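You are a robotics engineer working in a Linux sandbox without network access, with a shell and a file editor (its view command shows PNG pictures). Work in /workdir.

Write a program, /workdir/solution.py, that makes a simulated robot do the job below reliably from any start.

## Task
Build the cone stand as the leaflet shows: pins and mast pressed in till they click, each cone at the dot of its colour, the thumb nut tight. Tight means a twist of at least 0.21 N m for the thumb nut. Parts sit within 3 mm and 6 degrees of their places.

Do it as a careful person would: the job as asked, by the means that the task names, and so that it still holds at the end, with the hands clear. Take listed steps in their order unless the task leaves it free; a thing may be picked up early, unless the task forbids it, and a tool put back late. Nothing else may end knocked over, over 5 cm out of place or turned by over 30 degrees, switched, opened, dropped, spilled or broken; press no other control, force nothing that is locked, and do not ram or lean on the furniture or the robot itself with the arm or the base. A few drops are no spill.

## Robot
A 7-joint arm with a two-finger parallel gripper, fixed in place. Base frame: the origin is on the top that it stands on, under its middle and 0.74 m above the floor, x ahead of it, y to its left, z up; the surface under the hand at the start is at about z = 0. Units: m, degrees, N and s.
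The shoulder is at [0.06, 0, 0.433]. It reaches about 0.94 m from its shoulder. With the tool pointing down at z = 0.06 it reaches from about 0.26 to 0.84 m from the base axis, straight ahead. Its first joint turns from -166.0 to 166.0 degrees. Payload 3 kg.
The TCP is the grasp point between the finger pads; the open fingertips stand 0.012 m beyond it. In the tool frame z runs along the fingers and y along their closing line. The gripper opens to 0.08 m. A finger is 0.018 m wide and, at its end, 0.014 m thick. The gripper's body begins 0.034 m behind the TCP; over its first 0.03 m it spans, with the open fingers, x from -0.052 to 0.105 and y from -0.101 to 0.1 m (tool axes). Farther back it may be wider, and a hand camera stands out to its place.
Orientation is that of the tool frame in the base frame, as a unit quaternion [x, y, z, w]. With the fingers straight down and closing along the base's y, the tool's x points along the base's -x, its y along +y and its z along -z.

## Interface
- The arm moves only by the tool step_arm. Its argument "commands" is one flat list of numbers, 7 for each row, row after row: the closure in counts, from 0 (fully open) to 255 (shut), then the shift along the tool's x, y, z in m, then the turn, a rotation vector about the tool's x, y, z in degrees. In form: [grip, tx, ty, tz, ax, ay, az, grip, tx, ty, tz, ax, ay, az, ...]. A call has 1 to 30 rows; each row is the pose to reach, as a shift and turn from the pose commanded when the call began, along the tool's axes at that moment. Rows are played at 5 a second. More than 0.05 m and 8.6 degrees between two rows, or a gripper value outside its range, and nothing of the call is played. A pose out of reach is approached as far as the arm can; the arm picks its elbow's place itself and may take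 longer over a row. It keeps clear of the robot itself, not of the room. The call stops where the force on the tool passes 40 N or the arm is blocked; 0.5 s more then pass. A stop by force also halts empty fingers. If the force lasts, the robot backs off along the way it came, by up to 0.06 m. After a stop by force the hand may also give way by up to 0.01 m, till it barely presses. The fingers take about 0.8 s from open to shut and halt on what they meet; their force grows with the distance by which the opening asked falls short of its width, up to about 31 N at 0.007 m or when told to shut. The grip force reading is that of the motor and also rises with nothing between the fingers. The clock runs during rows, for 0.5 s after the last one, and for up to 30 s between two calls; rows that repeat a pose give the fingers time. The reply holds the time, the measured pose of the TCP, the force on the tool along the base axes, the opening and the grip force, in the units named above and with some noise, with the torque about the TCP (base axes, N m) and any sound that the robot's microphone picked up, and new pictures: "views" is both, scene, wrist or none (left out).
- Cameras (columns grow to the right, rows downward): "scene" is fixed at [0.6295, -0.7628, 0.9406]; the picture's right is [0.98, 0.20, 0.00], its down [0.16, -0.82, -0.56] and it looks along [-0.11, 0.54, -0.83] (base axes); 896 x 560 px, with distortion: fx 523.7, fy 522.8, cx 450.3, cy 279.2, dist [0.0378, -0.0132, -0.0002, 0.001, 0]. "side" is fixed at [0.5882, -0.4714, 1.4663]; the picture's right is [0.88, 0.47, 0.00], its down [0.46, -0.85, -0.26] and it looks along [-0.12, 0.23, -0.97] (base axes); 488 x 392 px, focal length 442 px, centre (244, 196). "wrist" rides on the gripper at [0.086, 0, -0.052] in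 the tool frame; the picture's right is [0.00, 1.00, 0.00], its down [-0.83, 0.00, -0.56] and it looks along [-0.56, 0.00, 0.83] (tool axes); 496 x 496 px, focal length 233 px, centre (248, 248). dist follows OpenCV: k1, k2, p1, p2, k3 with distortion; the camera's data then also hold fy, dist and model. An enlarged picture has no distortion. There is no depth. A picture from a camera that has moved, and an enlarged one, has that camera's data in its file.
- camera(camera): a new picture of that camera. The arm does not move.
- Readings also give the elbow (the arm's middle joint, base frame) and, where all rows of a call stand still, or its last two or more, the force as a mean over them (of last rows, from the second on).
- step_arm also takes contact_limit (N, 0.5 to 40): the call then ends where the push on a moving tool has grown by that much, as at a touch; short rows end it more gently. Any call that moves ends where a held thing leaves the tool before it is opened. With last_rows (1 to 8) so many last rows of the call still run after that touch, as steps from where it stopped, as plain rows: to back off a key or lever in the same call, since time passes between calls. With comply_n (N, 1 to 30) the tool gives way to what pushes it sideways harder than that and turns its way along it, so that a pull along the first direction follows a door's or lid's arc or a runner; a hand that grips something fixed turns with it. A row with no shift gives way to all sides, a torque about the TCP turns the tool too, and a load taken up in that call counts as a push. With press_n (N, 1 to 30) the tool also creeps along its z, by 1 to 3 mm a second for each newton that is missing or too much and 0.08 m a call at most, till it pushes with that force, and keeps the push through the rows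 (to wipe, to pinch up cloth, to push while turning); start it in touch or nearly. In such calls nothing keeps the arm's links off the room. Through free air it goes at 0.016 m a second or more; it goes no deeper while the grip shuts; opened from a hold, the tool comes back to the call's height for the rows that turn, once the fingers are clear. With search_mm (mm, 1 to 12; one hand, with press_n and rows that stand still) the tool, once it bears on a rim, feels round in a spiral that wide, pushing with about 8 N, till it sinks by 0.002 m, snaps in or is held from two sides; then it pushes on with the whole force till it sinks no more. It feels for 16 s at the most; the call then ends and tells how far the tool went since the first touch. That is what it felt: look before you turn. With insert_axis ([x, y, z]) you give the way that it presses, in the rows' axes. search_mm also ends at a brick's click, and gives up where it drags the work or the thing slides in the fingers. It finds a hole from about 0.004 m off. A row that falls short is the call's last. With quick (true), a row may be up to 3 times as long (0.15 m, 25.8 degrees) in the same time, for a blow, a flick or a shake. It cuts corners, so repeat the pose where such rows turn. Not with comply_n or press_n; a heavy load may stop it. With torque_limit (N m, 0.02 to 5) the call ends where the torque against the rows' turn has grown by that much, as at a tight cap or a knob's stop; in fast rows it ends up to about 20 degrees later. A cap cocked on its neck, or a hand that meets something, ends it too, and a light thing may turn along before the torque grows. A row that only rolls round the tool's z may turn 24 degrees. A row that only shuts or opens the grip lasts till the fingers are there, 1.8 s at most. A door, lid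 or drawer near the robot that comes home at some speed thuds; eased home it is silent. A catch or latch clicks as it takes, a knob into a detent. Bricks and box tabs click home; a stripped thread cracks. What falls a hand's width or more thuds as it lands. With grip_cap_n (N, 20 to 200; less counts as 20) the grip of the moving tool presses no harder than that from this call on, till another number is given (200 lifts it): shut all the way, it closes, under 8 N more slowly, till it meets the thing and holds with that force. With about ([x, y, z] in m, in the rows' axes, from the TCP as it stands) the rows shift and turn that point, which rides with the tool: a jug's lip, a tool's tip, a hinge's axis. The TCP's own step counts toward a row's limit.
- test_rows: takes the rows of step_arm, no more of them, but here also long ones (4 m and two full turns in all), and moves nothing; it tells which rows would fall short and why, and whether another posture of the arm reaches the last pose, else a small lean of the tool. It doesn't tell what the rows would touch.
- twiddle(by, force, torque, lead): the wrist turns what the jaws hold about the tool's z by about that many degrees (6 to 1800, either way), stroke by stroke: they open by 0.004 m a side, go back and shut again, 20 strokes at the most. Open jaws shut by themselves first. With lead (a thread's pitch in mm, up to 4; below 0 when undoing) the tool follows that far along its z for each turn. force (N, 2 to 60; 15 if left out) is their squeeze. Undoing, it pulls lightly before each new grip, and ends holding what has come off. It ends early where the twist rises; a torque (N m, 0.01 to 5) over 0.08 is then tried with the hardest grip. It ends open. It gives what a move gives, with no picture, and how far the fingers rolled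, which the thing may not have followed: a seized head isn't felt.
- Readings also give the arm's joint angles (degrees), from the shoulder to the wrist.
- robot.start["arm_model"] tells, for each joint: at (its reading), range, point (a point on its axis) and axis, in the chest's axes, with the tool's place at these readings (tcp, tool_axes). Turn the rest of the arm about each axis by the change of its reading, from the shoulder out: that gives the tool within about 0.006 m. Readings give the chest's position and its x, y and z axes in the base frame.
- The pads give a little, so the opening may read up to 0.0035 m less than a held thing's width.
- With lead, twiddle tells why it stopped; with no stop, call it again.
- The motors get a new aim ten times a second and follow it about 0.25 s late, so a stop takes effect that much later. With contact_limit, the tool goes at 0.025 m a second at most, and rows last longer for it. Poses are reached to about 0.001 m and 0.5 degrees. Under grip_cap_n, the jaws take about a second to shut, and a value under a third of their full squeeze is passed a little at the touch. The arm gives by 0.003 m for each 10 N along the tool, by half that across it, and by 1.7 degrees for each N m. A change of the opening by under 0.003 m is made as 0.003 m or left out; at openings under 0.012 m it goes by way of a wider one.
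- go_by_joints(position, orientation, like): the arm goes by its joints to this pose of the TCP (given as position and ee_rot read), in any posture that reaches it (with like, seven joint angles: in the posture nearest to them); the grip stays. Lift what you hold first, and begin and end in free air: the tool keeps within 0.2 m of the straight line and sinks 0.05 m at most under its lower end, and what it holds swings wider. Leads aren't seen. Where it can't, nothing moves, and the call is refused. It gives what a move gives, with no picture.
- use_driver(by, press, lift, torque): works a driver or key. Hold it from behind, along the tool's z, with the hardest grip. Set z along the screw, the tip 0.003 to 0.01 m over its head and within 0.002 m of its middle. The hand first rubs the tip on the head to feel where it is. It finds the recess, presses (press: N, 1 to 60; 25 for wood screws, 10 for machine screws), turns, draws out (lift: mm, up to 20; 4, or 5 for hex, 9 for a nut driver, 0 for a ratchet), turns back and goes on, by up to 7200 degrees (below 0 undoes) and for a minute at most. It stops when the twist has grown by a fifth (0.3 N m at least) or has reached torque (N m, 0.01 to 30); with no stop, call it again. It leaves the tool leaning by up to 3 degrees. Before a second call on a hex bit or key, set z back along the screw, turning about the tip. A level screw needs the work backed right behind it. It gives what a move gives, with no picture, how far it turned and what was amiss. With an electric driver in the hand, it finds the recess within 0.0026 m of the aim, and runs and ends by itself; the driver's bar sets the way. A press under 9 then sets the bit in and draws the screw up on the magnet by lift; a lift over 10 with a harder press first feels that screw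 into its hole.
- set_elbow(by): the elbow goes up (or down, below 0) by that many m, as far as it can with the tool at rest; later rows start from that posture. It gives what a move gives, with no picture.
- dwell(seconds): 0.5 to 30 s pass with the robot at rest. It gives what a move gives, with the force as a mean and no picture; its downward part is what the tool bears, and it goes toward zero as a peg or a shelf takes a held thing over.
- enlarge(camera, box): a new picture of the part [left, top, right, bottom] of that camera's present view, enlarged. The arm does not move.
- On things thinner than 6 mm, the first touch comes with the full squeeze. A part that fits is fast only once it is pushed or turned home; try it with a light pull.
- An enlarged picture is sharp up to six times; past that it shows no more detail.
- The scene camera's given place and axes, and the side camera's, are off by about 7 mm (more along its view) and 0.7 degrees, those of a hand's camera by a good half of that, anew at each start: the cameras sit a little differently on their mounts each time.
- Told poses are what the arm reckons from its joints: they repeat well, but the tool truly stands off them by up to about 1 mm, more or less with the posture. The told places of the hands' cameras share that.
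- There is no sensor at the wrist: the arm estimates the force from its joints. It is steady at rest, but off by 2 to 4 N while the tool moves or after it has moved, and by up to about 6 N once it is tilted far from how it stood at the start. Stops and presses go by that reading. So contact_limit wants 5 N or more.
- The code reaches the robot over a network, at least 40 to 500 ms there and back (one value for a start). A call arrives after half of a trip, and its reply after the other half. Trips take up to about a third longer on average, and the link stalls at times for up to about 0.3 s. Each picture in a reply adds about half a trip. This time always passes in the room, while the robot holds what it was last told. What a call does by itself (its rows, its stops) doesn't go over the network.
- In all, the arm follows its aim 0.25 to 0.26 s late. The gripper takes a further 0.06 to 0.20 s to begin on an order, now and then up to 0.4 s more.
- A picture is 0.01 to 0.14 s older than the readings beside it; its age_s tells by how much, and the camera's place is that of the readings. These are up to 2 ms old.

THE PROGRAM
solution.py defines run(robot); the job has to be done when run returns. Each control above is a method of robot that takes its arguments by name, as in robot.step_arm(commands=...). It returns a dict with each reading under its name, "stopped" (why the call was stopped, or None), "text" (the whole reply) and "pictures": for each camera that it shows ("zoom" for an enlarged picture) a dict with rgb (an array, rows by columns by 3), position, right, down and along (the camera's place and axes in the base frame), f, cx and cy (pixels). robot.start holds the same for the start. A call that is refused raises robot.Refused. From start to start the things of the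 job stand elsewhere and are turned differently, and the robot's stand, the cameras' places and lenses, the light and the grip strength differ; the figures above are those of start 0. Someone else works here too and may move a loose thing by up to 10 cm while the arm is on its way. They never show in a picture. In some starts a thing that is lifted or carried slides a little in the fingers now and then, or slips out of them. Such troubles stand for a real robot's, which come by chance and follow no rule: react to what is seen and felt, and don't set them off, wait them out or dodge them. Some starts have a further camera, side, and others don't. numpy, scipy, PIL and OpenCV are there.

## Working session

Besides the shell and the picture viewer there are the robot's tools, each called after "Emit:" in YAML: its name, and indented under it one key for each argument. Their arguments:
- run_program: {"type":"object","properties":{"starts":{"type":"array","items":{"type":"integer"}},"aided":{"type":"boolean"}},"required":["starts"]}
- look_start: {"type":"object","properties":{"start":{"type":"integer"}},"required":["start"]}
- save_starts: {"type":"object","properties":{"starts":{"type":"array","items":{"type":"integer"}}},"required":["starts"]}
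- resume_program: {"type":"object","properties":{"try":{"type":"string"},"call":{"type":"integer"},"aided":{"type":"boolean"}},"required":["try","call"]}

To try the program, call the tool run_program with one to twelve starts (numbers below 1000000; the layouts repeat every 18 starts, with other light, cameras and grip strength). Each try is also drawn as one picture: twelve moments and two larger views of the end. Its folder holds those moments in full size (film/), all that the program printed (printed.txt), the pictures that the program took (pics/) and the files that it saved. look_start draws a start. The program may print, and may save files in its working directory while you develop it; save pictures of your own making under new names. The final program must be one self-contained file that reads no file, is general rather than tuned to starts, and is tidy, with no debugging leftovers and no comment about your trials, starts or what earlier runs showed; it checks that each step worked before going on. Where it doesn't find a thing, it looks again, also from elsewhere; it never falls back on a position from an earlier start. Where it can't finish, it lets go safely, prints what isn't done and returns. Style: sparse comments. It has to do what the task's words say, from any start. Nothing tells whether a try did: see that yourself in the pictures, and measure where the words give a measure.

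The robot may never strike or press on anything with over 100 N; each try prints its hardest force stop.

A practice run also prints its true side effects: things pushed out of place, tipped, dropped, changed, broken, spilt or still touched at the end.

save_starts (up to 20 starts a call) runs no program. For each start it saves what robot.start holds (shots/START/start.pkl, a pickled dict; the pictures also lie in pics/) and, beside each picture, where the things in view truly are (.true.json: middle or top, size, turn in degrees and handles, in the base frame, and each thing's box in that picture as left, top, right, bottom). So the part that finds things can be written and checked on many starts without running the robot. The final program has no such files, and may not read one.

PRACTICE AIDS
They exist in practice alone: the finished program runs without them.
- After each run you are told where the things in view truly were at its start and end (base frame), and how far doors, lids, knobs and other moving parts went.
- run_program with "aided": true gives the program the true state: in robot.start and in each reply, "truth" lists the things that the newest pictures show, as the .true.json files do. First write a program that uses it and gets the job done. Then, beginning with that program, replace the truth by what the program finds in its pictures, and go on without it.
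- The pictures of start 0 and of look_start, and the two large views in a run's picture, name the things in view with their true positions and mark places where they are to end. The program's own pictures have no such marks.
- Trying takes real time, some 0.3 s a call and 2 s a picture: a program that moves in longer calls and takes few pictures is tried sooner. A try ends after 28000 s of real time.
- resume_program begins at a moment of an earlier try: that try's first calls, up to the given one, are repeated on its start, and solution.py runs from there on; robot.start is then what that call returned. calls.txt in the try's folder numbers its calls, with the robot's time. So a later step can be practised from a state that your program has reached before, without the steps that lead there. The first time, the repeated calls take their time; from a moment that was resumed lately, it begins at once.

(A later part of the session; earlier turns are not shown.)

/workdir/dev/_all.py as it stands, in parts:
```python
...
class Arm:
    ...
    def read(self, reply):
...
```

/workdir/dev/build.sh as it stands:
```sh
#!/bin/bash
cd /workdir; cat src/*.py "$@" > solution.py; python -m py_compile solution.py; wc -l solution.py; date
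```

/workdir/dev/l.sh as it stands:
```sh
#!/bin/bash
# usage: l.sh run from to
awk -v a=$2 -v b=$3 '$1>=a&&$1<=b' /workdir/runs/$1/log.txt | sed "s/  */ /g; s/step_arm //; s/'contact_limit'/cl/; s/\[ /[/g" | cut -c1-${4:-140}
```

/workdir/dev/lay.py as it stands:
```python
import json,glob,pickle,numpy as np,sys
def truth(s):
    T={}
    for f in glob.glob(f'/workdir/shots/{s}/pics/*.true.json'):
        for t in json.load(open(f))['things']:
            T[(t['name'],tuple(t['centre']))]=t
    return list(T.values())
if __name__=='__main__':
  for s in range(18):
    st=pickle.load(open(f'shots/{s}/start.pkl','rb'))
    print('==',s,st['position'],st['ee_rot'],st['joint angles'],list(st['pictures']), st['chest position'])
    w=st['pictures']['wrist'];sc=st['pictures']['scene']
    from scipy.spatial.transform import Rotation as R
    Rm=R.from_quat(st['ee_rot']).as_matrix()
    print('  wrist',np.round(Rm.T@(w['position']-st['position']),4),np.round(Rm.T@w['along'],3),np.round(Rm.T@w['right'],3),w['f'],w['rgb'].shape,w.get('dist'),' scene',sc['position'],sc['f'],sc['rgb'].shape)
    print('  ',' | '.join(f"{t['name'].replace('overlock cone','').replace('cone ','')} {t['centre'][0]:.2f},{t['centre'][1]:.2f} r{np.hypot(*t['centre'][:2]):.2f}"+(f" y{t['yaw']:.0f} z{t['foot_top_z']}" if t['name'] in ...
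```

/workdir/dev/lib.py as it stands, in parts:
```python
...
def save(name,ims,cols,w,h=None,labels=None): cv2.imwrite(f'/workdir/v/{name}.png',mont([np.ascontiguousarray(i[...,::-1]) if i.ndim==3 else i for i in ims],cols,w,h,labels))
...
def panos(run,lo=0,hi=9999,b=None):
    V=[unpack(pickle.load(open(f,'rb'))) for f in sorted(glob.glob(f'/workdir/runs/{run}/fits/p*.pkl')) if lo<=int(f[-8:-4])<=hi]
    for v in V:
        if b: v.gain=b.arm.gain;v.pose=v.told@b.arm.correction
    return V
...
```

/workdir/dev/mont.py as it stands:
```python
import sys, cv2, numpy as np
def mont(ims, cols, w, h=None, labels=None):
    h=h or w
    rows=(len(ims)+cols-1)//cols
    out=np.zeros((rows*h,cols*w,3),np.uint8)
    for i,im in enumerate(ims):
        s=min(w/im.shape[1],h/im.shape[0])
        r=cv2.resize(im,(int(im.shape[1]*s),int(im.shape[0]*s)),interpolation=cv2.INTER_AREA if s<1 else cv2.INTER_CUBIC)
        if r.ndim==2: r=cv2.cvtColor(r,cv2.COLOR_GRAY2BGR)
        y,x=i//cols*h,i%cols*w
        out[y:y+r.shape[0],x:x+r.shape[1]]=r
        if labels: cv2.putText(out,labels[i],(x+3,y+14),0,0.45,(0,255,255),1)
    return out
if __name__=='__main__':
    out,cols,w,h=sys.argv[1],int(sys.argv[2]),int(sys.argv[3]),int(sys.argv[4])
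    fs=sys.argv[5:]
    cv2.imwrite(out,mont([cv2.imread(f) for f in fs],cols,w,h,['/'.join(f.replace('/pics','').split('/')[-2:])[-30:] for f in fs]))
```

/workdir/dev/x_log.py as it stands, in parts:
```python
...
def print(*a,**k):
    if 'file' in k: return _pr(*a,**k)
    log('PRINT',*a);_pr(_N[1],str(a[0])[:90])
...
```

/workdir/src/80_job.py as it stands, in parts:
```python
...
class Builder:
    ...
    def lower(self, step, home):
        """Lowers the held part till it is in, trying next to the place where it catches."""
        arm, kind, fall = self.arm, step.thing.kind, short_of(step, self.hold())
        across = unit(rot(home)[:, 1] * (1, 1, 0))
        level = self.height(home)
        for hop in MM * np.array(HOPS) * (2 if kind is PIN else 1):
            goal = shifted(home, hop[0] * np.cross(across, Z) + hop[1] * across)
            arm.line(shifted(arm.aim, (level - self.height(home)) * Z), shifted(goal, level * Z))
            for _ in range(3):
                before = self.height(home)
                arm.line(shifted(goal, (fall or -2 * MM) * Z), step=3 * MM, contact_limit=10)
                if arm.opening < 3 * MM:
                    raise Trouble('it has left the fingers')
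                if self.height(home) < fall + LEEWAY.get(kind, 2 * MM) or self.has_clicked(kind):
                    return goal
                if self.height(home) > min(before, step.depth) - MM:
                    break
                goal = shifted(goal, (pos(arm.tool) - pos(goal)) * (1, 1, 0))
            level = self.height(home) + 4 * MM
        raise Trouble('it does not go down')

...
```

```bash
cd /workdir && cp -r src dev/src_019; grep -nE "passed|over 40|40 N|backed" runs/019_start669/log.txt | cut -c1-220 | head; echo; dev/l.sh 019_start582 395 470 130 | grep -vE "^ ?[0-9]+ *\{\} " | head -60; for r in runs/019*; do echo $r snaps $(grep -c "snap" $r/log.txt) other $(grep -o "'heard': '[^']*'" $r/log.txt | grep -v snap | sort | uniq -c | tr '\n' ' '); done
```

```text
200: 525     step_arm {} [ 279.7 -491.8  206.5] F [-1.   0.3 -3.5] op 9.6 stopped in row 3: the force on the tool passed its limit at 40 N (the readings are from after the stop) {'heard': 'snap', 'stops so far': '1, the 
201: 526     step_arm {} [ 279.7 -491.8  206.5] F [-1.2  0.5 -4.8] op 9.6  {'stops so far': '1, the hardest at 40 N'}
202: 527     step_arm {} [ 279.7 -491.8  206.5] F [-1.02  0.6  -2.63] op 25.6  {'stops so far': '1, the hardest at 40 N'}
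203: 528     step_arm {} [ 280.6 -491.6  276.3] F [-1.2 -0.8 -1.4] op 25.6  {'stops so far': '1, the hardest at 40 N'}
206: 530     go_by_joints {} [  -9.4 -436.9  326.7] F [-1.3 -1.  -0.5] op 25.6  {'stops so far': '1, the hardest at 40 N'}
207: 531     step_arm {} [  -9.2 -437.   326.7] F [-1.33 -0.95 -0.44] op 25.6  {'stops so far': '1, the hardest at 40 N'}
209: 533     go_by_joints {} [   8.4 -340.    69. ] F [-0.5  1.1 -1.8] op 25.6  {'stops so far': '1, the hardest at 40 N'}
210: 534     step_arm {} [   8.2 -340.1   69.1] F [-0.46  1.08 -1.82] op 25.6  {'stops so far': '1, the hardest at 40 N'}
212: 536     step_arm {} [   8.3 -338.6   47.1] F [-2.2  0.  -1.7] op 39.6  {'stops so far': '1, the hardest at 40 N'}
214: 538     step_arm {'contact_limit': 12} [   8.8 -339.1   14.2] F [ 0.3  1.3 -1.4] op 39.6  {'stops so far': '1, the hardest at 40 N'}

 397 fit 76 home1 yellow cone 0.89 n214 [0.4 0.1 0.4 0. -0.1 0. ]
 397 CARRY_OUT green cone sim 583 real 727 cpu 134 rss 322
 400 TAKE green cone [534.87 -457.54 0. ] lean 0 slant 0 cost 1.4
 403 fit 77 refit green cone 0.89 n232 [-0.5 -0.1 0. 0. 0. -0. ]
 405 fit 78 refit green cone 0.81 n236 [0.4 0.1 0. 0. 0. -0. ]
 406 {cl: 12} [534.9 -457.5 84.3] F [0. 2.1 2. ] op 61.6 
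 409 fit 79 hand green cone 0.83 n194 [-0. -0. -0.1 0.1 -0. 0. ]
 413 fit 80 refit base 0.85 n259 [0. -0.4 0. 0. 0. -0.1]
 414 fit 81 hand green cone 0.80 n190 [0.1 -0.2 -0.4 0.1 0. 0. ]
 417 fit 82 refit base 0.85 n209 [-0.2 0.3 0. 0. 0. -0. ]
 418 fit 83 hand green cone 0.81 n192 [0.1 0.2 0.1 -0. 0. 0. ]
 420 {cl: 10} [661.4 28.6 116.2] F [0.1 1.8 3. ] op 46.3 stopped in row 30: TOUCH 
 421 {cl: 10} [661.9 28.6 116.2] F [-1.1 1.1 10.7] op 46.3 
 423 {cl: 10} [662.2 28.8 116.2] F [-2.8 3.8 9.5] op 46.3 
 424 {cl: 10} [662.3 28.8 116.2] F [-2.6 3.7 9.5] op 46.3 
 426 {cl: 10} [659.1 28.2 115.9] F [-1.2 2.6 1. ] op 46.3 stopped in row 4: TOUCH 
 427 {cl: 10} [660.1 28.5 116.1] F [-3.4 2.5 9.2] op 46.3 
 429 {cl: 10} [661.9 30.6 116.1] F [-1.7 0.8 1.9] op 46.3 stopped in row 4: TOUCH 
 430 {cl: 10} [662.4 30.7 116.2] F [-4.7 0.9 10.1] op 46.3 
 432 {cl: 10} [660.4 27. 116.1] F [-1. 1.4 9.1] op 46.3 
 433 {cl: 10} [660.9 27. 116. ] F [-2.5 2.3 10.7] op 46.3 
 435 {cl: 10} [661.2 27.1 116. ] F [0.3 1.9 1.6] op 46.3 stopped in row 3: TOUCH 
 436 {cl: 10} [661.6 27.2 116. ] F [-1.1 2. 8.8] op 46.3 
 438 {cl: 10} [659.8 29.7 116. ] F [0.3 -0.6 1.1] op 46.3 stopped in row 4: TOUCH 
 439 {cl: 10} [660.1 29.7 116. ] F [-1.1 -0.5 8.9] op 46.3 
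 441 {cl: 10} [663.9 29.5 116.4] F [-0.2 0.9 1.7] op 46.3 stopped in row 4: TOUCH 
 442 {cl: 10} [664.5 29.8 116.3] F [1. 1.2 1.2] op 46.3 stopped in row 3: TOUCH 
 444 {cl: 10} [658.7 27.5 116.2] F [-2.5 3.1 6.8] op 46.3 
 445 {cl: 10} [659.5 27.7 116.1] F [-2.7 2.7 7.5] op 46.3 
 445 PRINT green cone: it does not go down
 446 dwell {'seconds': 1} [659.7 27.7 116. ] F [-2.62 2.65 7.46] op 46.3 
 448 fit 84 hand green cone 0.85 n213 [0. 0.1 2.4 -0.3 -0.3 -0.1]
 452 fit 85 refit base 0.73 n243 [-0.1 0.2 0. 0. 0. -0. ]
 453 fit 86 hand green cone 0.82 n213 [0.1 -0. 0. -0. 0. -0. ]
 456 fit 87 refit base 0.76 n179 [0. -0.4 0. 0. 0. -0. ]
 457 fit 88 hand green cone 0.81 n214 [-0.1 -0.3 -0.4 0. -0. -0. ]
 459 {cl: 10} [661.4 28.8 116.1] F [-1.1 1.4 5.8] op 46.3 
 462 fit 89 home1 green cone 0.92 n208 [0.5 0.3 -0.1 -0. -0. 0. ]
 462 CARRY_OUT red cone sim 690 real 950 cpu 152 rss 322
 465 TAKE red cone [804.93 -436.71 0. ] lean -32 slant 32 cost 2.4
 468 fit 90 refit red cone 0.87 n242 [-0.7 0. 0. 0. 0. -0. ]
 470 fit 91 refit red cone 0.87 n245 [0.1 0. 0. 0. 0. -0. ]
runs/019_start540 snaps 5 other
runs/019_start562 snaps 5 other
runs/019_start582 snaps 5 other
runs/019_start603 snaps 5 other
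runs/019_start622 snaps 5 other
runs/019_start646 snaps 5 other
runs/019_start665 snaps 5 other 1 'heard': 'thud'
runs/019_start669 snaps 5 other 1 'heard': 'thud'
```

View /workdir/runs/019_start669/film.png

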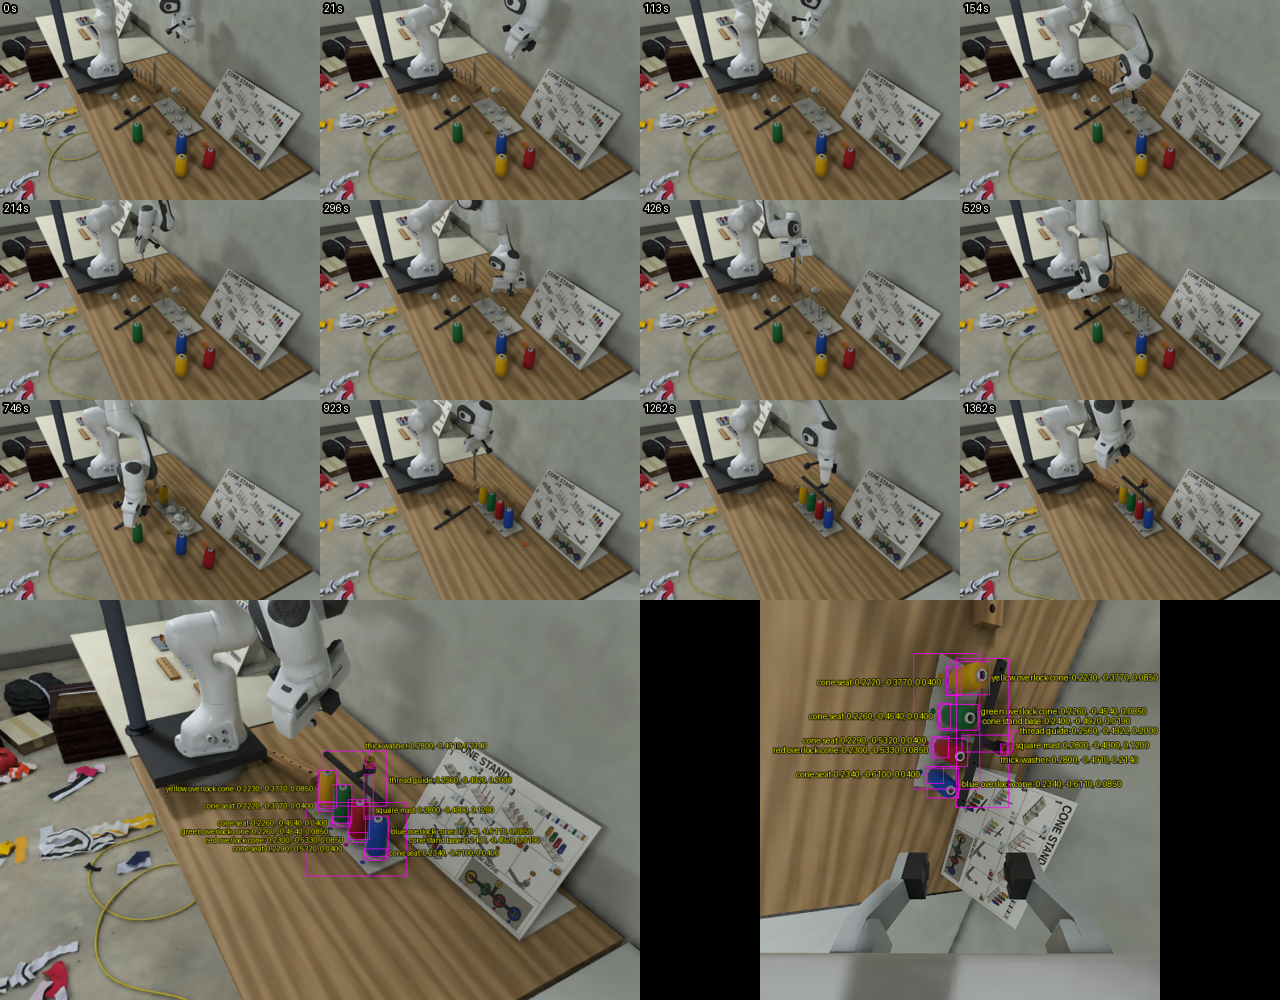

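```bash
cd /workdir; for r in runs/019* runs/014_start38; do echo $r; n=$(grep -n "snap" $r/log.txt | tail -1 | cut -d: -f1); sed -n "$((n-4)),$((n+1))p" $r/log.txt | grep step_arm | sed "s/  */ /g; s/\[ /[/g" | sed -E "s/.*step_arm \{[^}]*\} \[[-0-9.]+ [-0-9.]+ ([-0-9.]+) ?\] F \[[-0-9.]+ [-0-9.]+ ([-0-9.]+) ?\] op ([0-9.]+)(.*)/z\1 F\2 \4/" | cut -c1-36 | tr '\n' '|'; echo; done; grep -A12 "^#525 " runs/019_start669/texts.txt | cut -c1-200
```

```text
runs/019_start540
z205.6 F10.5  |z205.4 F14.9  |z205.4 F17.  |z205.3 F21.6  |z203.4 F21.2  {'heard': 'snap'}|
runs/019_start562
z205.6 F8.  |z205.5 F12.3  |z205.4 F14.2  |z205.3 F16.4  |z203.2 F17.  {'heard': 'snap'}|
runs/019_start582
z205.2 F10.6  |z205.1 F14.4  |z205. F15.7  |z205.1 F16.4  |z203.5 F15.8  {'heard': 'snap'}|z203.4 F19.2  |
runs/019_start603
z206.8 F1.1  stopped in row 13: TOUC|z206.7 F7.8  |z206.7 F10.1  |z206.6 F12.1  |z205.4 F15.3  {'heard': 'snap'}|z205.4 F18.4  |
runs/019_start622
z203.9 F15.8  |z203.9 F17.5  |z203.7 F20.5  |z203.6 F22.3  |z202. F24.4  {'heard': 'snap'}|
runs/019_start646
z204.5 F6.4  |z204.4 F8.2  |z204.3 F11.1  |z204. F13.4  |z202.7 F15.8  {'heard': 'snap'}|z202.7 F19.3  |
runs/019_start665
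z204.4 F1.1  stopped in row 13: TOUC|z204.3 F11.3  |z204.2 F13.2  |z203.9 F16.3  |z202.2 F18.5  {'heard': 'snap'}|
runs/019_start669
z208.4 F2.3  |z208.1 F8.6  |z208.1 F10.6  |z207.9 F14.1  |z206.5 F-3.5  stopped in row 3: the |z206.5 F-4.8  {'stops so far': '1, t|
runs/014_start38
z204.2 F6.4  |z204.2 F8.4  |z204.1 F11.9  |z204. F13.7  |z202.3 F-0.9  stopped in row 3: the |z202.3 F-3.5  {'stops so far': '1, t|
#525 step_arm {}
clock: 958.6
position: [0.2797, -0.4918, 0.2065]
ee_rot: [0.72, -0.679, -0.102, -0.099]
wrist_force: [-1.0, 0.3, -3.5]
wrist_torque: [0.17, -0.16, -0.09]
opening: 0.0096
grip_force: 30.8
joint angles: [-65.8, 25.3, -1.6, 117.3, 7.7, 53.1, -166.1]
elbow: [0.1439, -0.1919, 0.6839]
joints allow a turn about the tool's z of: [310.0, -80.0]
chest position: [-0.0001, -0.0003, 0.4332]
chest axes: [[1.0, 0.0, 0.0], [0.0, 1.0, 0.0], [0.0, 0.0, 1.0]]
```

```bash
cd /workdir && sed -i 's/LEEWAY.get(kind, 2 \* MM)/LEEWAY.get(kind, 3 * MM)/' src/80_job.py && dev/build.sh dev/x_log.py; python -c "print([s%18 for s in (721,740,761,781,800,821,840,859,878,897)])"
```

```text
2355 solution.py
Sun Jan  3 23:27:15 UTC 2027
[1, 2, 5, 7, 8, 11, 12, 13, 14, 15]
```

Emit:
run_program:
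  starts: [721,740,761,781,800,821,840,859,878,897]

```text
start 721: the program ran to its end; ended at 1149 s after 694 calls; force stops 0; side effects: none; picture: runs/020_start721/film.png
truly, at the start (base frame, m): cone stand base middle [0.509, 0.335, 0.019], turned 13.0 degrees; cone seat middle [0.197, 0.172, 0.014], turned 19.0 degrees; yellow overlock cone middle [0.801, 0.227, 0.055], turned 2.0 degrees; cone seat middle [0.318, 0.598, 0.014], turned 153.0 degrees; green overlock cone middle [0.677, 0.144, 0.055], turned 71.0 degrees; cone seat middle [-0.01, 0.38, 0.014], turned -42.0 degrees; red overlock cone middle [0.816, 0.346, 0.055], turned 142.0 degrees; cone seat middle [0.258, 0.277, 0.014], turned -49.0 degrees; blue overlock cone middle [0.729, 0.365, 0.055], turned -169.0 degrees; thread guide middle [0.425, 0.125, 0.01], turned -29.0 degrees; thick washer middle [0.757, 0.167, 0.004], turned 44.0 degrees; spool pin middle [0.129, 0.391, 0.055], turned -2.0 degrees; spool pin middle [0.169, 0.39, 0.055], turned -2.0 degrees; spool pin middle [0.209, 0.389, 0.055], turned -2.0 degrees; spool pin middle [0.249, 0.387, 0.055], turned -2.0 degrees; square mast middle [0.294, 0.386, 0.115], turned -2.0 degrees
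truly, at the end (base frame, m): cone stand base middle [0.509, 0.335, 0.019], turned 13.0 degrees; cone seat middle [0.398, 0.297, 0.04], turned -108.0 degrees; yellow overlock cone middle [0.398, 0.297, 0.085], turned -60.0 degrees; cone seat middle [0.626, 0.35, 0.04], turned 39.0 degrees; green overlock cone middle [0.475, 0.315, 0.085], turned -111.0 degrees; cone seat middle [0.55, 0.332, 0.04], turned -87.0 degrees; red overlock cone middle [0.55, 0.332, 0.085], turned -39.0 degrees; cone seat middle [0.474, 0.315, 0.04], turned -65.0 degrees; blue overlock cone middle [0.627, 0.35, 0.085], turned -170.0 degrees; thread guide middle [0.506, 0.351, 0.2], turned 13.0 degrees; thick washer middle [0.5, 0.375, 0.214], turned 86.0 degrees; square mast middle [0.5, 0.374, 0.12], turned 13.0 degrees; thumb nut middle [0.5, 0.374, 0.225], turned 19.0 degrees
230 seat: it is no longer where it was
329 seat: the arm was stopped on its way: the held thing left the tool; the commanded pose is 
692 The stand is built; the thumb nut bore a twist of 0.40 N m.

start 740: the program ran to its end; ended at 944 s after 585 calls; force stops 0; side effects: none; picture: runs/020_start740/film.png
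truly, at the start (base frame, m): cone stand base middle [0.491, 0.487, 0.019], turned 83.0 degrees; cone seat middle [0.35, 0.214, 0.014], turned -67.0 degrees; yellow overlock cone middle [0.744, 0.039, 0.055], turned 41.0 degrees; cone seat middle [0.343, 0.072, 0.014], turned 179.0 degrees; green overlock cone middle [0.654, 0.308, 0.055], turned -57.0 degrees; cone seat middle [0.207, 0.069, 0.014], turned 107.0 degrees; red overlock cone middle [0.829, 0.244, 0.055], turned -68.0 degrees; cone seat middle [0.149, 0.36, 0.014], turned -4.0 degrees; blue overlock cone middle [0.792, 0.336, 0.055], turned -9.0 degrees; thread guide middle [0.535, 0.148, 0.01], turned 101.0 degrees; thick washer middle [0.365, 0.148, 0.004], turned -81.0 degrees; spool pin middle [0.159, 0.53, 0.055], turned -23.0 degrees; spool pin middle [0.196, 0.514, 0.055], turned -23.0 degrees; spool pin middle [0.233, 0.498, 0.055], turned -23.0 degrees; spool pin middle [0.269, 0.483, 0.055], turned -23.0 degrees; square mast middle [0.311, 0.465, 0.115], turned -23.0 degrees
truly, at the end (base frame, m): cone stand base middle [0.491, 0.487, 0.019], turned 83.0 degrees; cone seat middle [0.516, 0.602, 0.04], turned 107.0 degrees; yellow overlock cone middle [0.49, 0.37, 0.085], turned 79.0 degrees; cone seat middle [0.499, 0.447, 0.04], turned -160.0 degrees; green overlock cone middle [0.499, 0.447, 0.085], turned -49.0 degrees; cone seat middle [0.49, 0.369, 0.04], turned 32.0 degrees; red overlock cone middle [0.508, 0.525, 0.085], turned 97.0 degrees; cone seat middle [0.508, 0.524, 0.04], turned 5.0 degrees; blue overlock cone middle [0.516, 0.603, 0.085], turned 29.0 degrees; thread guide middle [0.475, 0.489, 0.2], turned 83.0 degrees; thick washer middle [0.451, 0.492, 0.214],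 turned 47.0 degrees; square mast middle [0.452, 0.492, 0.12], turned -6.0 degrees; thumb nut middle [0.452, 0.492, 0.225], turned 47.0 degrees; leaflet middle [0.842, 0.531, 0.133], turned 3.0 degrees
583 The stand is built; the thumb nut bore a twist of 0.35 N m.

start 761: the program ran to its end; ended at 941 s after 569 calls; force stops 0; side effects: none; picture: runs/020_start761/film.png
truly, at the start (base frame, m): cone stand base middle [0.543, -0.156, 0.019], turned -44.0 degrees; cone seat middle [0.272, 0.01, 0.014], turned -68.0 degrees; yellow overlock cone middle [0.638, -0.504, 0.055], turned -171.0 degrees; cone seat middle [0.204, -0.145, 0.014], turned -59.0 degrees; green overlock cone middle [0.707, -0.41, 0.055], turned -110.0 degrees; cone seat middle [0.601, 0.02, 0.014], turned 117.0 degrees; red overlock cone middle [0.726, -0.563, 0.055], turned 70.0 degrees; cone seat middle [0.348, -0.049, 0.014], turned 151.0 degrees; blue overlock cone middle [0.736, -0.296, 0.055], turned -142.0 degrees; thread guide middle [0.336, -0.308, 0.01], turned 74.0 degrees; thick washer middle [0.803, -0.373, 0.004], turned -114.0 degrees; spool pin middle [0.293, 0.174, 0.055], turned -27.0 degrees; spool pin middle [0.329, 0.156, 0.055], turned -27.0 degrees; spool pin middle [0.364, 0.138, 0.055], turned -27.0 degrees; spool pin middle [0.4, 0.12, 0.055], turned -27.0 degrees; square mast middle [0.44, 0.099, 0.115], turned -27.0 degrees
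truly, at the end (base frame, m): cone stand base middle [0.543, -0.156, 0.019], turned -44.0 degrees; cone seat middle [0.45, -0.084, 0.04], turned -59.0 degrees; yellow overlock cone middle [0.451, -0.085, 0.085], turned -66.0 degrees; cone seat middle [0.507, -0.138, 0.04], turned 54.0 degrees; green overlock cone middle [0.507, -0.138, 0.085], turned -34.0 degrees; cone seat middle [0.619, -0.246, 0.04], turned 140.0 degrees; red overlock cone middle [0.563, -0.192, 0.085], turned -94.0 degrees; cone seat middle [0.563, -0.192, 0.04], turned 144.0 degrees; blue overlock cone middle [0.619, -0.246, 0.085], turned 174.0 degrees; thread guide middle [0.554, -0.145, 0.2], turned -44.0 degrees; thick washer middle [0.571, -0.127, 0.214], turned 38.0 degrees; square mast middle [0.57, -0.127, 0.12], turned -44.0 degrees; thumb nut middle [0.57, -0.127, 0.225], turned -47.0 degrees
567 The stand is built; the thumb nut bore a twist of 0.35 N m.

start 781: the program ran to its end; ended at 1247 s after 600 calls; force stops 1, the hardest at 45 N; side effects: none; picture: runs/020_start781/film.png
truly, at the start (base frame, m): cone stand base middle [0.569, -0.127, 0.019], turned -44.0 degrees; cone seat middle [0.217, 0.042, 0.014], turned -9.0 degrees; yellow overlock cone middle [0.626, -0.51, 0.055], turned -22.0 degrees; cone seat middle [0.234, -0.22, 0.014], turned -115.0 degrees; green overlock cone middle [0.707, -0.436, 0.055], turned -173.0 degrees; cone seat middle [0.292, -0.051, 0.014], turned -146.0 degrees; red overlock cone middle [0.843, -0.361, 0.055], turned -173.0 degrees; cone seat middle [0.321, -0.16, 0.014], turned -94.0 degrees; blue overlock cone middle [0.615, -0.35, 0.055], turned -64.0 degrees; thread guide middle [0.366, -0.318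, 0.01], turned -111.0 degrees; thick washer middle [0.482, -0.428, 0.004], turned -51.0 degrees; spool pin middle [0.334, 0.218, 0.055], turned -69.0 degrees; spool pin middle [0.348, 0.181, 0.055], turned -69.0 degrees; spool pin middle [0.362, 0.143, 0.055], turned -69.0 degrees; spool pin middle [0.376, 0.106, 0.055], turned -69.0 degrees; square mast middle [0.392, 0.064, 0.115], turned -69.0 degrees
truly, at the end (base frame, m): cone stand base middle [0.569, -0.127, 0.019], turned -44.0 degrees; cone seat middle [0.533, -0.109, 0.04], turned -8.0 degrees; yellow overlock cone middle [0.477, -0.054, 0.085], turned 174.0 degrees; cone seat middle [0.588, -0.163, 0.04], turned 164.0 degrees; green overlock cone middle [0.533, -0.11, 0.085], turned -67.0 degrees; cone seat middle [0.476, -0.055, 0.04], turned -48.0 degrees; red overlock cone middle [0.588, -0.163, 0.085], turned 24.0 degrees; cone seat middle [0.645, -0.218, 0.04], turned -108.0 degrees; blue overlock cone middle [0.645, -0.218, 0.085], turned -18.0 degrees; thread guide middle [0.58, -0.116, 0.2], turned -44.0 degrees; thick washer middle [0.597, -0.098, 0.214], turned -65.0 degrees; spool pin middle [0.476, -0.055, 0.06], turned 157.0 degrees; spool pin middle [0.532, -0.109, 0.06], turned -90.0 degrees; spool pin middle [0.588, -0.163, 0.06], turned -81.0 degrees; spool pin middle [0.644, -0.217, 0.06], turned 151.0 degrees; square mast middle [0.596, -0.099, 0.12], turned -133.0 degrees
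598 The stand is built; the thumb nut bore a twist of 0.27 N m.

start 800: the program ran to its end; ended at 1084 s after 604 calls; force stops 0; side effects: none; picture: runs/020_start800/film.png
truly, at the start (base frame, m): cone stand base middle [0.496, 0.365, 0.019], turned -91.0 degrees; cone seat middle [0.259, 0.051, 0.014], turned -125.0 degrees; yellow overlock cone middle [0.902, 0.203, 0.055], turned 55.0 degrees; cone seat middle [0.343, 0.256, 0.014], turned 129.0 degrees; green overlock cone middle [0.701, 0.018, 0.055], turned 32.0 degrees; cone seat middle [0.432, 0.046, 0.014], turned 126.0 degrees; red overlock cone middle [0.736, 0.196, 0.055], turned -42.0 degrees; cone seat middle [0.221, 0.225, 0.014], turned 61.0 degrees; blue overlock cone middle [0.626, 0.301, 0.055], turned 42.0 degrees; thread guide middle [0.48, 0.146, 0.01], turned 0.0 degrees; thick washer middle [0.523, 0.02, 0.004], turned -11.0 degrees; spool pin middle [0.165, 0.459, 0.055], turned -9.0 degrees; spool pin middle [0.205, 0.453, 0.055], turned -9.0 degrees; spool pin middle [0.244, 0.447, 0.055], turned -9.0 degrees; spool pin middle [0.284, 0.441, 0.055], turned -9.0 degrees; square mast middle [0.328, 0.434, 0.115], turned -9.0 degrees
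truly, at the end (base frame, m): cone stand base middle [0.496, 0.365, 0.019], turned -91.0 degrees; cone seat middle [0.485, 0.404, 0.04], turned 99.0 degrees; yellow overlock cone middle [0.486, 0.482, 0.085], turned -110.0 degrees; cone seat middle [0.484, 0.326, 0.04], turned -132.0 degrees; green overlock cone middle [0.485, 0.404, 0.085], turned -133.0 degrees; cone seat middle [0.483, 0.248, 0.04], turned 119.0 degrees; red overlock cone middle [0.484, 0.326, 0.085], turned -87.0 degrees; cone seat middle [0.486, 0.482, 0.04], turned 60.0 degrees; blue overlock cone middle [0.484, 0.248, 0.085], turned -33.0 degrees; thread guide middle [0.512, 0.365, 0.2], turned -91.0 degrees; thick washer middle [0.537, 0.364, 0.214], turned 41.0 degrees; spool pin middle [0.485, 0.482, 0.06], turned 180.0 degrees; spool pin middle [0.485, 0.404, 0.06], turned 128.0 degrees; spool pin middle [0.484, 0.326, 0.06], turned 52.0 degrees; spool pin middle [0.483, 0.248, 0.06], turned 89.0 degrees; square mast middle [0.536, 0.365, 0.12], turned 180.0 degrees
244 seat: it is no longer where it was
601 The stand is built; the thumb nut bore a twist of 0.33 N m.

start 821: the program ran to its end; ended at 133 s after 112 calls; force stops 0; side effects: none; picture: runs/020_start821/film.png
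truly, at the start (base frame, m): cone stand base middle [0.451, 0.219, 0.019], turned -2.0 degrees; cone seat middle [0.13, 0.486, 0.014], turned -66.0 degrees; yellow overlock cone middle [0.798, 0.151, 0.055], turned 103.0 degrees; cone seat middle [0.465, 0.0, 0.014], turned -19.0 degrees; green overlock cone middle [0.706, 0.113, 0.055], turned 17.0 degrees; cone seat middle [0.173, 0.134, 0.014], turned -8.0 degrees; red overlock cone middle [0.861, 0.264, 0.055], turned -159.0 degrees; cone seat middle [0.34, 0.502, 0.014], turned -142.0 degrees; blue overlock cone middle [0.674, 0.248, 0.055], turned -10.0 degrees; thread guide middle [0.445, 0.091, 0.01], turned 2.0 degrees; thick washer middle [0.447, 0.353, 0.004], turned 94.0 degrees; spool pin middle [0.081, 0.288, 0.055], turned -5.0 degrees; spool pin middle [0.12, 0.285, 0.055], turned -5.0 degrees; spool pin middle [0.16, 0.282, 0.055], turned -5.0 degrees; spool pin middle [0.2, 0.278, 0.055], turned -5.0 degrees; square mast middle [0.245, 0.274, 0.115], turned -5.0 degrees
truly, at the end (base frame, m): cone stand base middle [0.451, 0.219, 0.019], turned -2.0 degrees; cone seat middle [0.13, 0.486, 0.014], turned -66.0 degrees; yellow overlock cone middle [0.798, 0.151, 0.055], turned 103.0 degrees; cone seat middle [0.465, 0.0, 0.014], turned -19.0 degrees; green overlock cone middle [0.706, 0.113, 0.055], turned 17.0 degrees; cone seat middle [0.173, 0.134, 0.014], turned -8.0 degrees; red overlock cone middle [0.861, 0.264, 0.055], turned -159.0 degrees; cone seat middle [0.34, 0.502, 0.014], turned -142.0 degrees; blue overlock cone middle [0.674, 0.248, 0.055], turned -10.0 degrees; thread guide middle [0.445, 0.091, 0.01], turned 2.0 degrees; thick washer middle [0.447, 0.353, 0.004], turned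 94.0 degrees; spool pin middle [0.081, 0.288, 0.055], turned -5.0 degrees; spool pin middle [0.12, 0.285, 0.055], turned -5.0 degrees; spool pin middle [0.16, 0.282, 0.055], turned -5.0 degrees; spool pin middle [0.2, 0.278, 0.055], turned -5.0 degrees; square mast middle [0.245, 0.274, 0.115], turned -5.0 degrees
110 Not finished: the leaflet was not found. Still to be fitted: all parts.

start 840: the program ran to its end; ended at 938 s after 592 calls; force stops 0; side effects: none; picture: runs/020_start840/film.png
truly, at the start (base frame, m): cone stand base middle [0.353, -0.29, 0.019], turned -49.0 degrees; cone seat middle [0.115, -0.253, 0.014], turned 51.0 degrees; yellow overlock cone middle [0.472, -0.732, 0.055], turned 31.0 degrees; cone seat middle [0.034, -0.215, 0.014], turned -164.0 degrees; green overlock cone middle [0.223, -0.659, 0.055], turned -5.0 degrees; cone seat middle [-0.057, -0.326, 0.014], turned -164.0 degrees; red overlock cone middle [0.669, -0.585, 0.055], turned 23.0 degrees; cone seat middle [0.18, -0.127, 0.014], turned 157.0 degrees; blue overlock cone middle [0.468, -0.494, 0.055], turned 178.0 degrees; thread guide middle [0.256, -0.377, 0.01], turned -43.0 degrees; thick washer middle [0.115, -0.457, 0.004], turned -151.0 degrees; spool pin middle [0.233, 0.125, 0.055], turned -79.0 degrees; spool pin middle [0.241, 0.086, 0.055], turned -79.0 degrees; spool pin middle [0.248, 0.047, 0.055], turned -79.0 degrees; spool pin middle [0.256, 0.008, 0.055], turned -79.0 degrees; square mast middle [0.265, -0.037, 0.115], turned -79.0 degrees
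truly, at the end (base frame, m): cone stand base middle [0.353, -0.29, 0.019], turned -49.0 degrees; cone seat middle [0.319, -0.268, 0.04], turned 68.0 degrees; yellow overlock cone middle [0.267, -0.209, 0.085], turned -138.0 degrees; cone seat middle [0.42, -0.387, 0.04], turned -11.0 degrees; green overlock cone middle [0.319, -0.269, 0.085], turned -85.0 degrees; cone seat middle [0.369, -0.327, 0.04], turned -87.0 degrees; red overlock cone middle [0.689, -0.674, 0.023], turned 9.0 degrees; cone seat middle [0.267, -0.208, 0.04], turned -157.0 degrees; blue overlock cone middle [0.468, -0.494, 0.055], turned 178.0 degrees; thread guide middle [0.256, -0.377, 0.01], turned -43.0 degrees; thick washer middle [0.115, -0.457, 0.004], turned -151.0 degrees; spool pin middle [0.268, -0.208, 0.06], turned -33.0 degrees; spool pin middle [0.318, -0.268, 0.06], turned 138.0 degrees; spool pin middle [0.369, -0.327, 0.06], turned -177.0 degrees; spool pin middle [0.42, -0.387, 0.06], turned -144.0 degrees; square mast middle [0.265, -0.037, 0.115], turned -79.0 degrees
434 red cone: lifting it was stopped: stopped in row 7: the held thing left the tool; the comm
466 red cone: there was no room to grip it
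470 red cone: there was no room to grip it
501 red cone: there was no room to grip it
505 red cone: there was no room to grip it
509 red cone: there was no room to grip it
513 red cone: there was no room to grip it
544 red cone: there was no room to grip it
548 red cone: there was no room to grip it
552 red cone: there was no room to grip it
556 red cone: there was no room to grip it
587 red cone: there was no room to grip it
588 Not finished: the red cone could not be fitted. Still to be fitted: red cone, blue cone, m

start 859: the program ran to its end; ended at 1310 s after 582 calls; force stops 0; side effects: none; picture: runs/020_start859/film.png
truly, at the start (base frame, m): cone stand base middle [0.275, -0.4, 0.019], turned -90.0 degrees; cone seat middle [0.055, -0.164, 0.014], turned 98.0 degrees; yellow overlock cone middle [-0.015, -0.746, 0.055], turned 118.0 degrees; cone seat middle [0.536, -0.003, 0.014], turned 84.0 degrees; green overlock cone middle [0.163, -0.691, 0.055], turned 78.0 degrees; cone seat middle [0.53, -0.209, 0.014], turned -100.0 degrees; red overlock cone middle [0.328, -0.803, 0.055], turned 63.0 degrees; cone seat middle [0.385, -0.352, 0.014], turned 103.0 degrees; blue overlock cone middle [0.314, -0.683, 0.055], turned 101.0 degrees; thread guide middle [0.154, -0.338, 0.01], turned -95.0 degrees; thick washer middle [0.297, -0.607, 0.004], turned -68.0 degrees; spool pin middle [0.257, -0.021, 0.055], turned -75.0 degrees; spool pin middle [0.267, -0.059, 0.055], turned -75.0 degrees; spool pin middle [0.277, -0.098, 0.055], turned -75.0 degrees; spool pin middle [0.288, -0.137, 0.055], turned -75.0 degrees; square mast middle [0.299, -0.18, 0.115], turned -75.0 degrees
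truly, at the end (base frame, m): cone stand base middle [0.275, -0.4, 0.019], turned -90.0 degrees; cone seat middle [0.263, -0.284, 0.04], turned 24.0 degrees; yellow overlock cone middle [0.263, -0.284, 0.085], turned -17.0 degrees; cone seat middle [0.263, -0.518, 0.04], turned 39.0 degrees; green overlock cone middle [0.263, -0.361, 0.085], turned 3.0 degrees; cone seat middle [0.263, -0.361, 0.04], turned 137.0 degrees; red overlock cone middle [0.264, -0.441, 0.085], turned -101.0 degrees; cone seat middle [0.263, -0.44, 0.04], turned -63.0 degrees; blue overlock cone middle [0.263, -0.519, 0.085], turned 116.0 degrees; thread guide middle [0.291, -0.4, 0.2], turned -90.0 degrees; thick washer middle [0.316, -0.4, 0.214], turned -27.0 degrees; spool pin middle [0.263, -0.283, 0.06], turned -8.0 degrees; spool pin middle [0.263, -0.361, 0.06], turned 19.0 degrees; spool pin middle [0.263, -0.439, 0.06], turned 77.0 degrees; spool pin middle [0.263, -0.517, 0.06], turned 168.0 degrees; square mast middle [0.315, -0.4, 0.12], turned -89.0 degrees
578 The stand is built; the thumb nut bore a twist of 0.37 N m.

start 878: the program ran to its end; ended at 1168 s after 662 calls; force stops 0; side effects: none; picture: runs/020_start878/film.png
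truly, at the start (base frame, m): cone stand base middle [0.538, 0.283, 0.019], turned 1.0 degrees; cone seat middle [0.262, 0.469, 0.014], turned 160.0 degrees; yellow overlock cone middle [0.912, 0.131, 0.055], turned -82.0 degrees; cone seat middle [0.411, 0.402, 0.014], turned -50.0 degrees; green overlock cone middle [0.778, 0.203, 0.055], turned 46.0 degrees; cone seat middle [0.198, 0.207, 0.014], turned -116.0 degrees; red overlock cone middle [0.885, 0.273, 0.055], turned -121.0 degrees; cone seat middle [0.332, -0.038, 0.014], turned -29.0 degrees; blue overlock cone middle [0.79, 0.304, 0.055], turned 134.0 degrees; thread guide middle [0.504, 0.135, 0.01], turned -13.0 degrees; thick washer middle [0.69, 0.106, 0.004], turned -118.0 degrees; spool pin middle [0.067, 0.336, 0.055], turned 1.0 degrees; spool pin middle [0.107, 0.337, 0.055], turned 1.0 degrees; spool pin middle [0.147, 0.337, 0.055], turned 1.0 degrees; spool pin middle [0.187, 0.338, 0.055], turned 1.0 degrees; square mast middle [0.232, 0.339, 0.115], turned 1.0 degrees
truly, at the end (base frame, m): cone stand base middle [0.538, 0.284, 0.019], turned 1.0 degrees; cone seat middle [0.655, 0.274, 0.04], turned 87.0 degrees; yellow overlock cone middle [0.423, 0.27, 0.085], turned 106.0 degrees; cone seat middle [0.578, 0.273, 0.04], turned -78.0 degrees; green overlock cone middle [0.501, 0.271, 0.085], turned 151.0 degrees; cone seat middle [0.5, 0.271, 0.04], turned 178.0 degrees; red overlock cone middle [0.578, 0.273, 0.085], turned 15.0 degrees; cone seat middle [0.422, 0.27, 0.04], turned 114.0 degrees; blue overlock cone middle [0.656, 0.274, 0.085], turned -31.0 degrees; thread guide middle [0.538, 0.3, 0.2], turned 0.0 degrees; thick washer middle [0.538, 0.324, 0.214], turned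 16.0 degrees; spool pin middle [0.421, 0.27, 0.06], turned -132.0 degrees; spool pin middle [0.499, 0.271, 0.06], turned 48.0 degrees; spool pin middle [0.577, 0.272, 0.06], turned 39.0 degrees; spool pin middle [0.655, 0.274, 0.06], turned -165.0 degrees; square mast middle [0.538, 0.324, 0.12], turned 1.0 degrees
510 washer: it is no longer where it was
660 The stand is built; the thumb nut bore a twist of 0.30 N m.

start 897: the program ran to its end; ended at 1302 s after 639 calls; force stops 0; side effects: none; picture: runs/020_start897/film.png
truly, at the start (base frame, m): cone stand base middle [0.468, 0.322, 0.019], turned 2.0 degrees; cone seat middle [0.033, 0.536, 0.014], turned -56.0 degrees; yellow overlock cone middle [0.83, 0.093, 0.055], turned -32.0 degrees; cone seat middle [0.213, 0.097, 0.014], turned 38.0 degrees; green overlock cone middle [0.788, 0.234, 0.055], turned 119.0 degrees; cone seat middle [0.218, 0.188, 0.014], turned -157.0 degrees; red overlock cone middle [0.896, 0.26, 0.055], turned -148.0 degrees; cone seat middle [0.433, 0.47, 0.014], turned -74.0 degrees; blue overlock cone middle [0.701, 0.262, 0.055], turned -76.0 degrees; thread guide middle [0.417, 0.095, 0.01], turned -74.0 degrees; thick washer middle [0.266, 0.285, 0.004], turned 65.0 degrees; spool pin middle [0.094, 0.383, 0.055], turned 11.0 degrees; spool pin middle [0.134, 0.39, 0.055], turned 11.0 degrees; spool pin middle [0.173, 0.398, 0.055], turned 11.0 degrees; spool pin middle [0.212, 0.406, 0.055], turned 11.0 degrees; square mast middle [0.256, 0.415, 0.115], turned 11.0 degrees
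truly, at the end (base frame, m): cone stand base middle [0.472, 0.334, 0.019], turned -2.0 degrees; cone seat middle [0.588, 0.319, 0.04], turned -156.0 degrees; yellow overlock cone middle [0.354, 0.327, 0.085], turned 98.0 degrees; cone seat middle [0.432, 0.324, 0.04], turned -77.0 degrees; green overlock cone middle [0.433, 0.323, 0.085], turned 103.0 degrees; cone seat middle [0.354, 0.326, 0.04], turned -154.0 degrees; red overlock cone middle [0.51, 0.321, 0.085], turned 22.0 degrees; cone seat middle [0.51, 0.322, 0.04], turned -98.0 degrees; blue overlock cone middle [0.588, 0.319, 0.085], turned -65.0 degrees; thread guide middle [0.472, 0.351, 0.2], turned -2.0 degrees; thick washer middle [0.473, 0.375, 0.214], turned -51.0 degrees; spool pin middle [0.588, 0.319, 0.06], turned -121.0 degrees; square mast middle [0.473, 0.374, 0.12], turned -1.0 degrees; thumb nut middle [0.473, 0.374, 0.225], turned 122.0 degrees
564 thumb nut: step_arm was refused: row 1 steps farther than a row can; nothing moved
567 thumb nut: the arm was stopped on its way: the held thing left the tool; the commanded pos
573 thumb nut: it is no longer where it was
636 The stand is built; the thumb nut bore a twist of 0.39 N m.
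```

```bash
cd /workdir; dev/l.sh 020_start897 548 600 170 | sed 's/; the commanded.*//' | head -60
```

```text
 549 {} [465.8 362.9 233.8] F [8.9 -4.5 0.4] op 26.6 
 550 {} [465.8 362.9 233.7] F [7. -3.9 0.3] op 26.6 
 551 {} [465.8 362.9 233.8] F [8.4 -4.3 0.3] op 26.6 
 552 {} [465.7 362.9 233.7] F [10. -4.7 0.3] op 26.6 
 553 {} [465.7 362.9 233.8] F [11.1 -4.3 0.3] op 26.6 
 554 {} [465.7 362.9 233.7] F [10.8 -4.5 0.3] op 26.6 
 555 {} [465.6 362.9 233.8] F [12. -4.6 0.3] op 26.6 
 556 {} [465.6 362.9 233.8] F [11.5 -4.7 0.2] op 26.6 
 557 {} [465.6 363.3 233.8] F [12.7 -5.9 0. ] op 26.6 
 558 {} [465.6 363.3 233.8] F [12.3 -5.8 0.1] op 26.6 
 559 {} [465.7 363.4 234.1] F [12.5 -5.8 0. ] op 26.6 
 560 {} [465.6 363.3 234.1] F [11.9 -5.7 -0.1] op 26.6 
 561 {} [465.1 364.1 234.1] F [13.5 -4.8 2. ] op 26.6 
 562 DROP 0.13
 564 {} [465.2 363.9 234. ] F [5.2 0.2 -0.4] op 26.6 {'out of reach, approached as far as the arm can': 'row 1 (row 1: joint 7 at its end (1 is at the shoulder); short by
 564 REFUSED row 1 steps farther than a row can; nothing moved 0 [117.4 88.4 -90.3 122. 88.8 89.4 118.2]
 564 PRINT thumb nut: was refused: row 1 steps farther than a row can; nothing moved
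 565 dwell {'seconds': 1} [465.2 363.9 234. ] F [5.28 0.2 -0.37] op 26.6 
 566 {} [465.2 363.9 234. ] F [5.3 0.2 -0.4] op 26.6 {'out of reach, approached as far as the arm can': 'row 1 (row 1: joint 7 at its end (1 is at the shoulder); short by
 566 TAKE thumb nut [465.53 363.57 218.05] lean 0 slant 0 cost 5.6
 567 go_by_joints {} [489.2 348.1 285.1] F [1.6 0.3 -0.1] op 0.0 the held thing left the tool 
 567 PRINT thumb nut: the arm was stopped on its way: the held thing left the tool
 568 dwell {'seconds': 1} [488.6 349.8 283.8] F [0.46 0.03 -0.28] op 0.0 
 568 TAKE thumb nut [465.53 363.57 218.05] lean 0 slant 0 cost 5.6
 573 fit 128 refit thumb nut 0.25 n112 [6.6 7.9 -0. -0. 0. 0. ]
 573 fit 129 refit thumb nut 0.17 n111 [0.5 0.2 -0. -0. 0. 0. ]
 573 PRINT thumb nut: it is no longer where it was
 574 dwell {'seconds': 1} [465.5 363.6 309. ] F [0.3 -0.46 -1.02] op 0.0 
 575 fit 130 home0 thumb nut 0.16 n111 [-0.2 0.9 0. -0.3 0.3 24.6]
 578 fit 131 refit base 0.37 n554 [2.4 8.9 0. 0. 0. -2.2]
 578 fit 132 refit base 0.22 n531 [1.3 2.2 0. 0. 0. 0.5]
 578 SEEK base [467.17 322.72 0. ]
```

```bash
cd /workdir && dev/l.sh 020_start840 420 470 150 | sed 's/; the commanded.*//' | head -30; cat > /tmp/t.py <<'EOF'
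exec(open('/workdir/dev/lib.py').read())
V=panos('020_start821');print(len(V));save('a',[v.rgb for v in V],4,480,320)
EOF
python /tmp/t.py
```

```text
 420 {cl: 10} [318.9 -269.2 114.6] F [0.8 0.6 -0.2] op 44.7 stopped in row 30: TOUCH 
 423 fit 81 home1 green cone 0.90 n206 [0.4 -1. -0.2 -0.1 -0. -0. ]
 423 CARRY_OUT red cone sim 627 real 942 cpu 183 rss 307
 426 TAKE red cone [668.32 -585.75 0. ] lean 24 slant 24 cost 1.2
 429 fit 82 refit red cone 0.86 n177 [0.6 0.2 0. 0. 0. 0. ]
 431 fit 83 refit red cone 0.87 n195 [0. -0.1 0. 0. 0. 0. ]
 432 {cl: 12} [668.6 -585.7 86.5] F [1.6 -0.3 -0.8] op 60.8 
 434 {} [668.5 -585.7 160.1] F [0.9 0.4 0.7] op 0.0 stopped in row 7: the held thing left the tool 
 434 PRINT red cone: lifting it was stopped: stopped in row 7: the held thing left the tool
 435 dwell {'seconds': 1} [668.6 -585.8 160.1] F [1.15 0.71 0.86] op 0.0 
 436 SEEK red cone [669.09 -585.88 73.6 ]
 463 FOUND red cone [689.37 -678.31 23.83] tilt 92
 466 SWEEP red cone [689.37 -678.31 23.83]
 466 PRINT red cone: there was no room to grip it
 467 dwell {'seconds': 1} [605. -597. 367.8] F [1.3 0.3 -0.8] op 40.0 
 470 SWEEP red cone [689.37 -678.31 23.83]
 470 PRINT red cone: there was no room to grip it
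12
```

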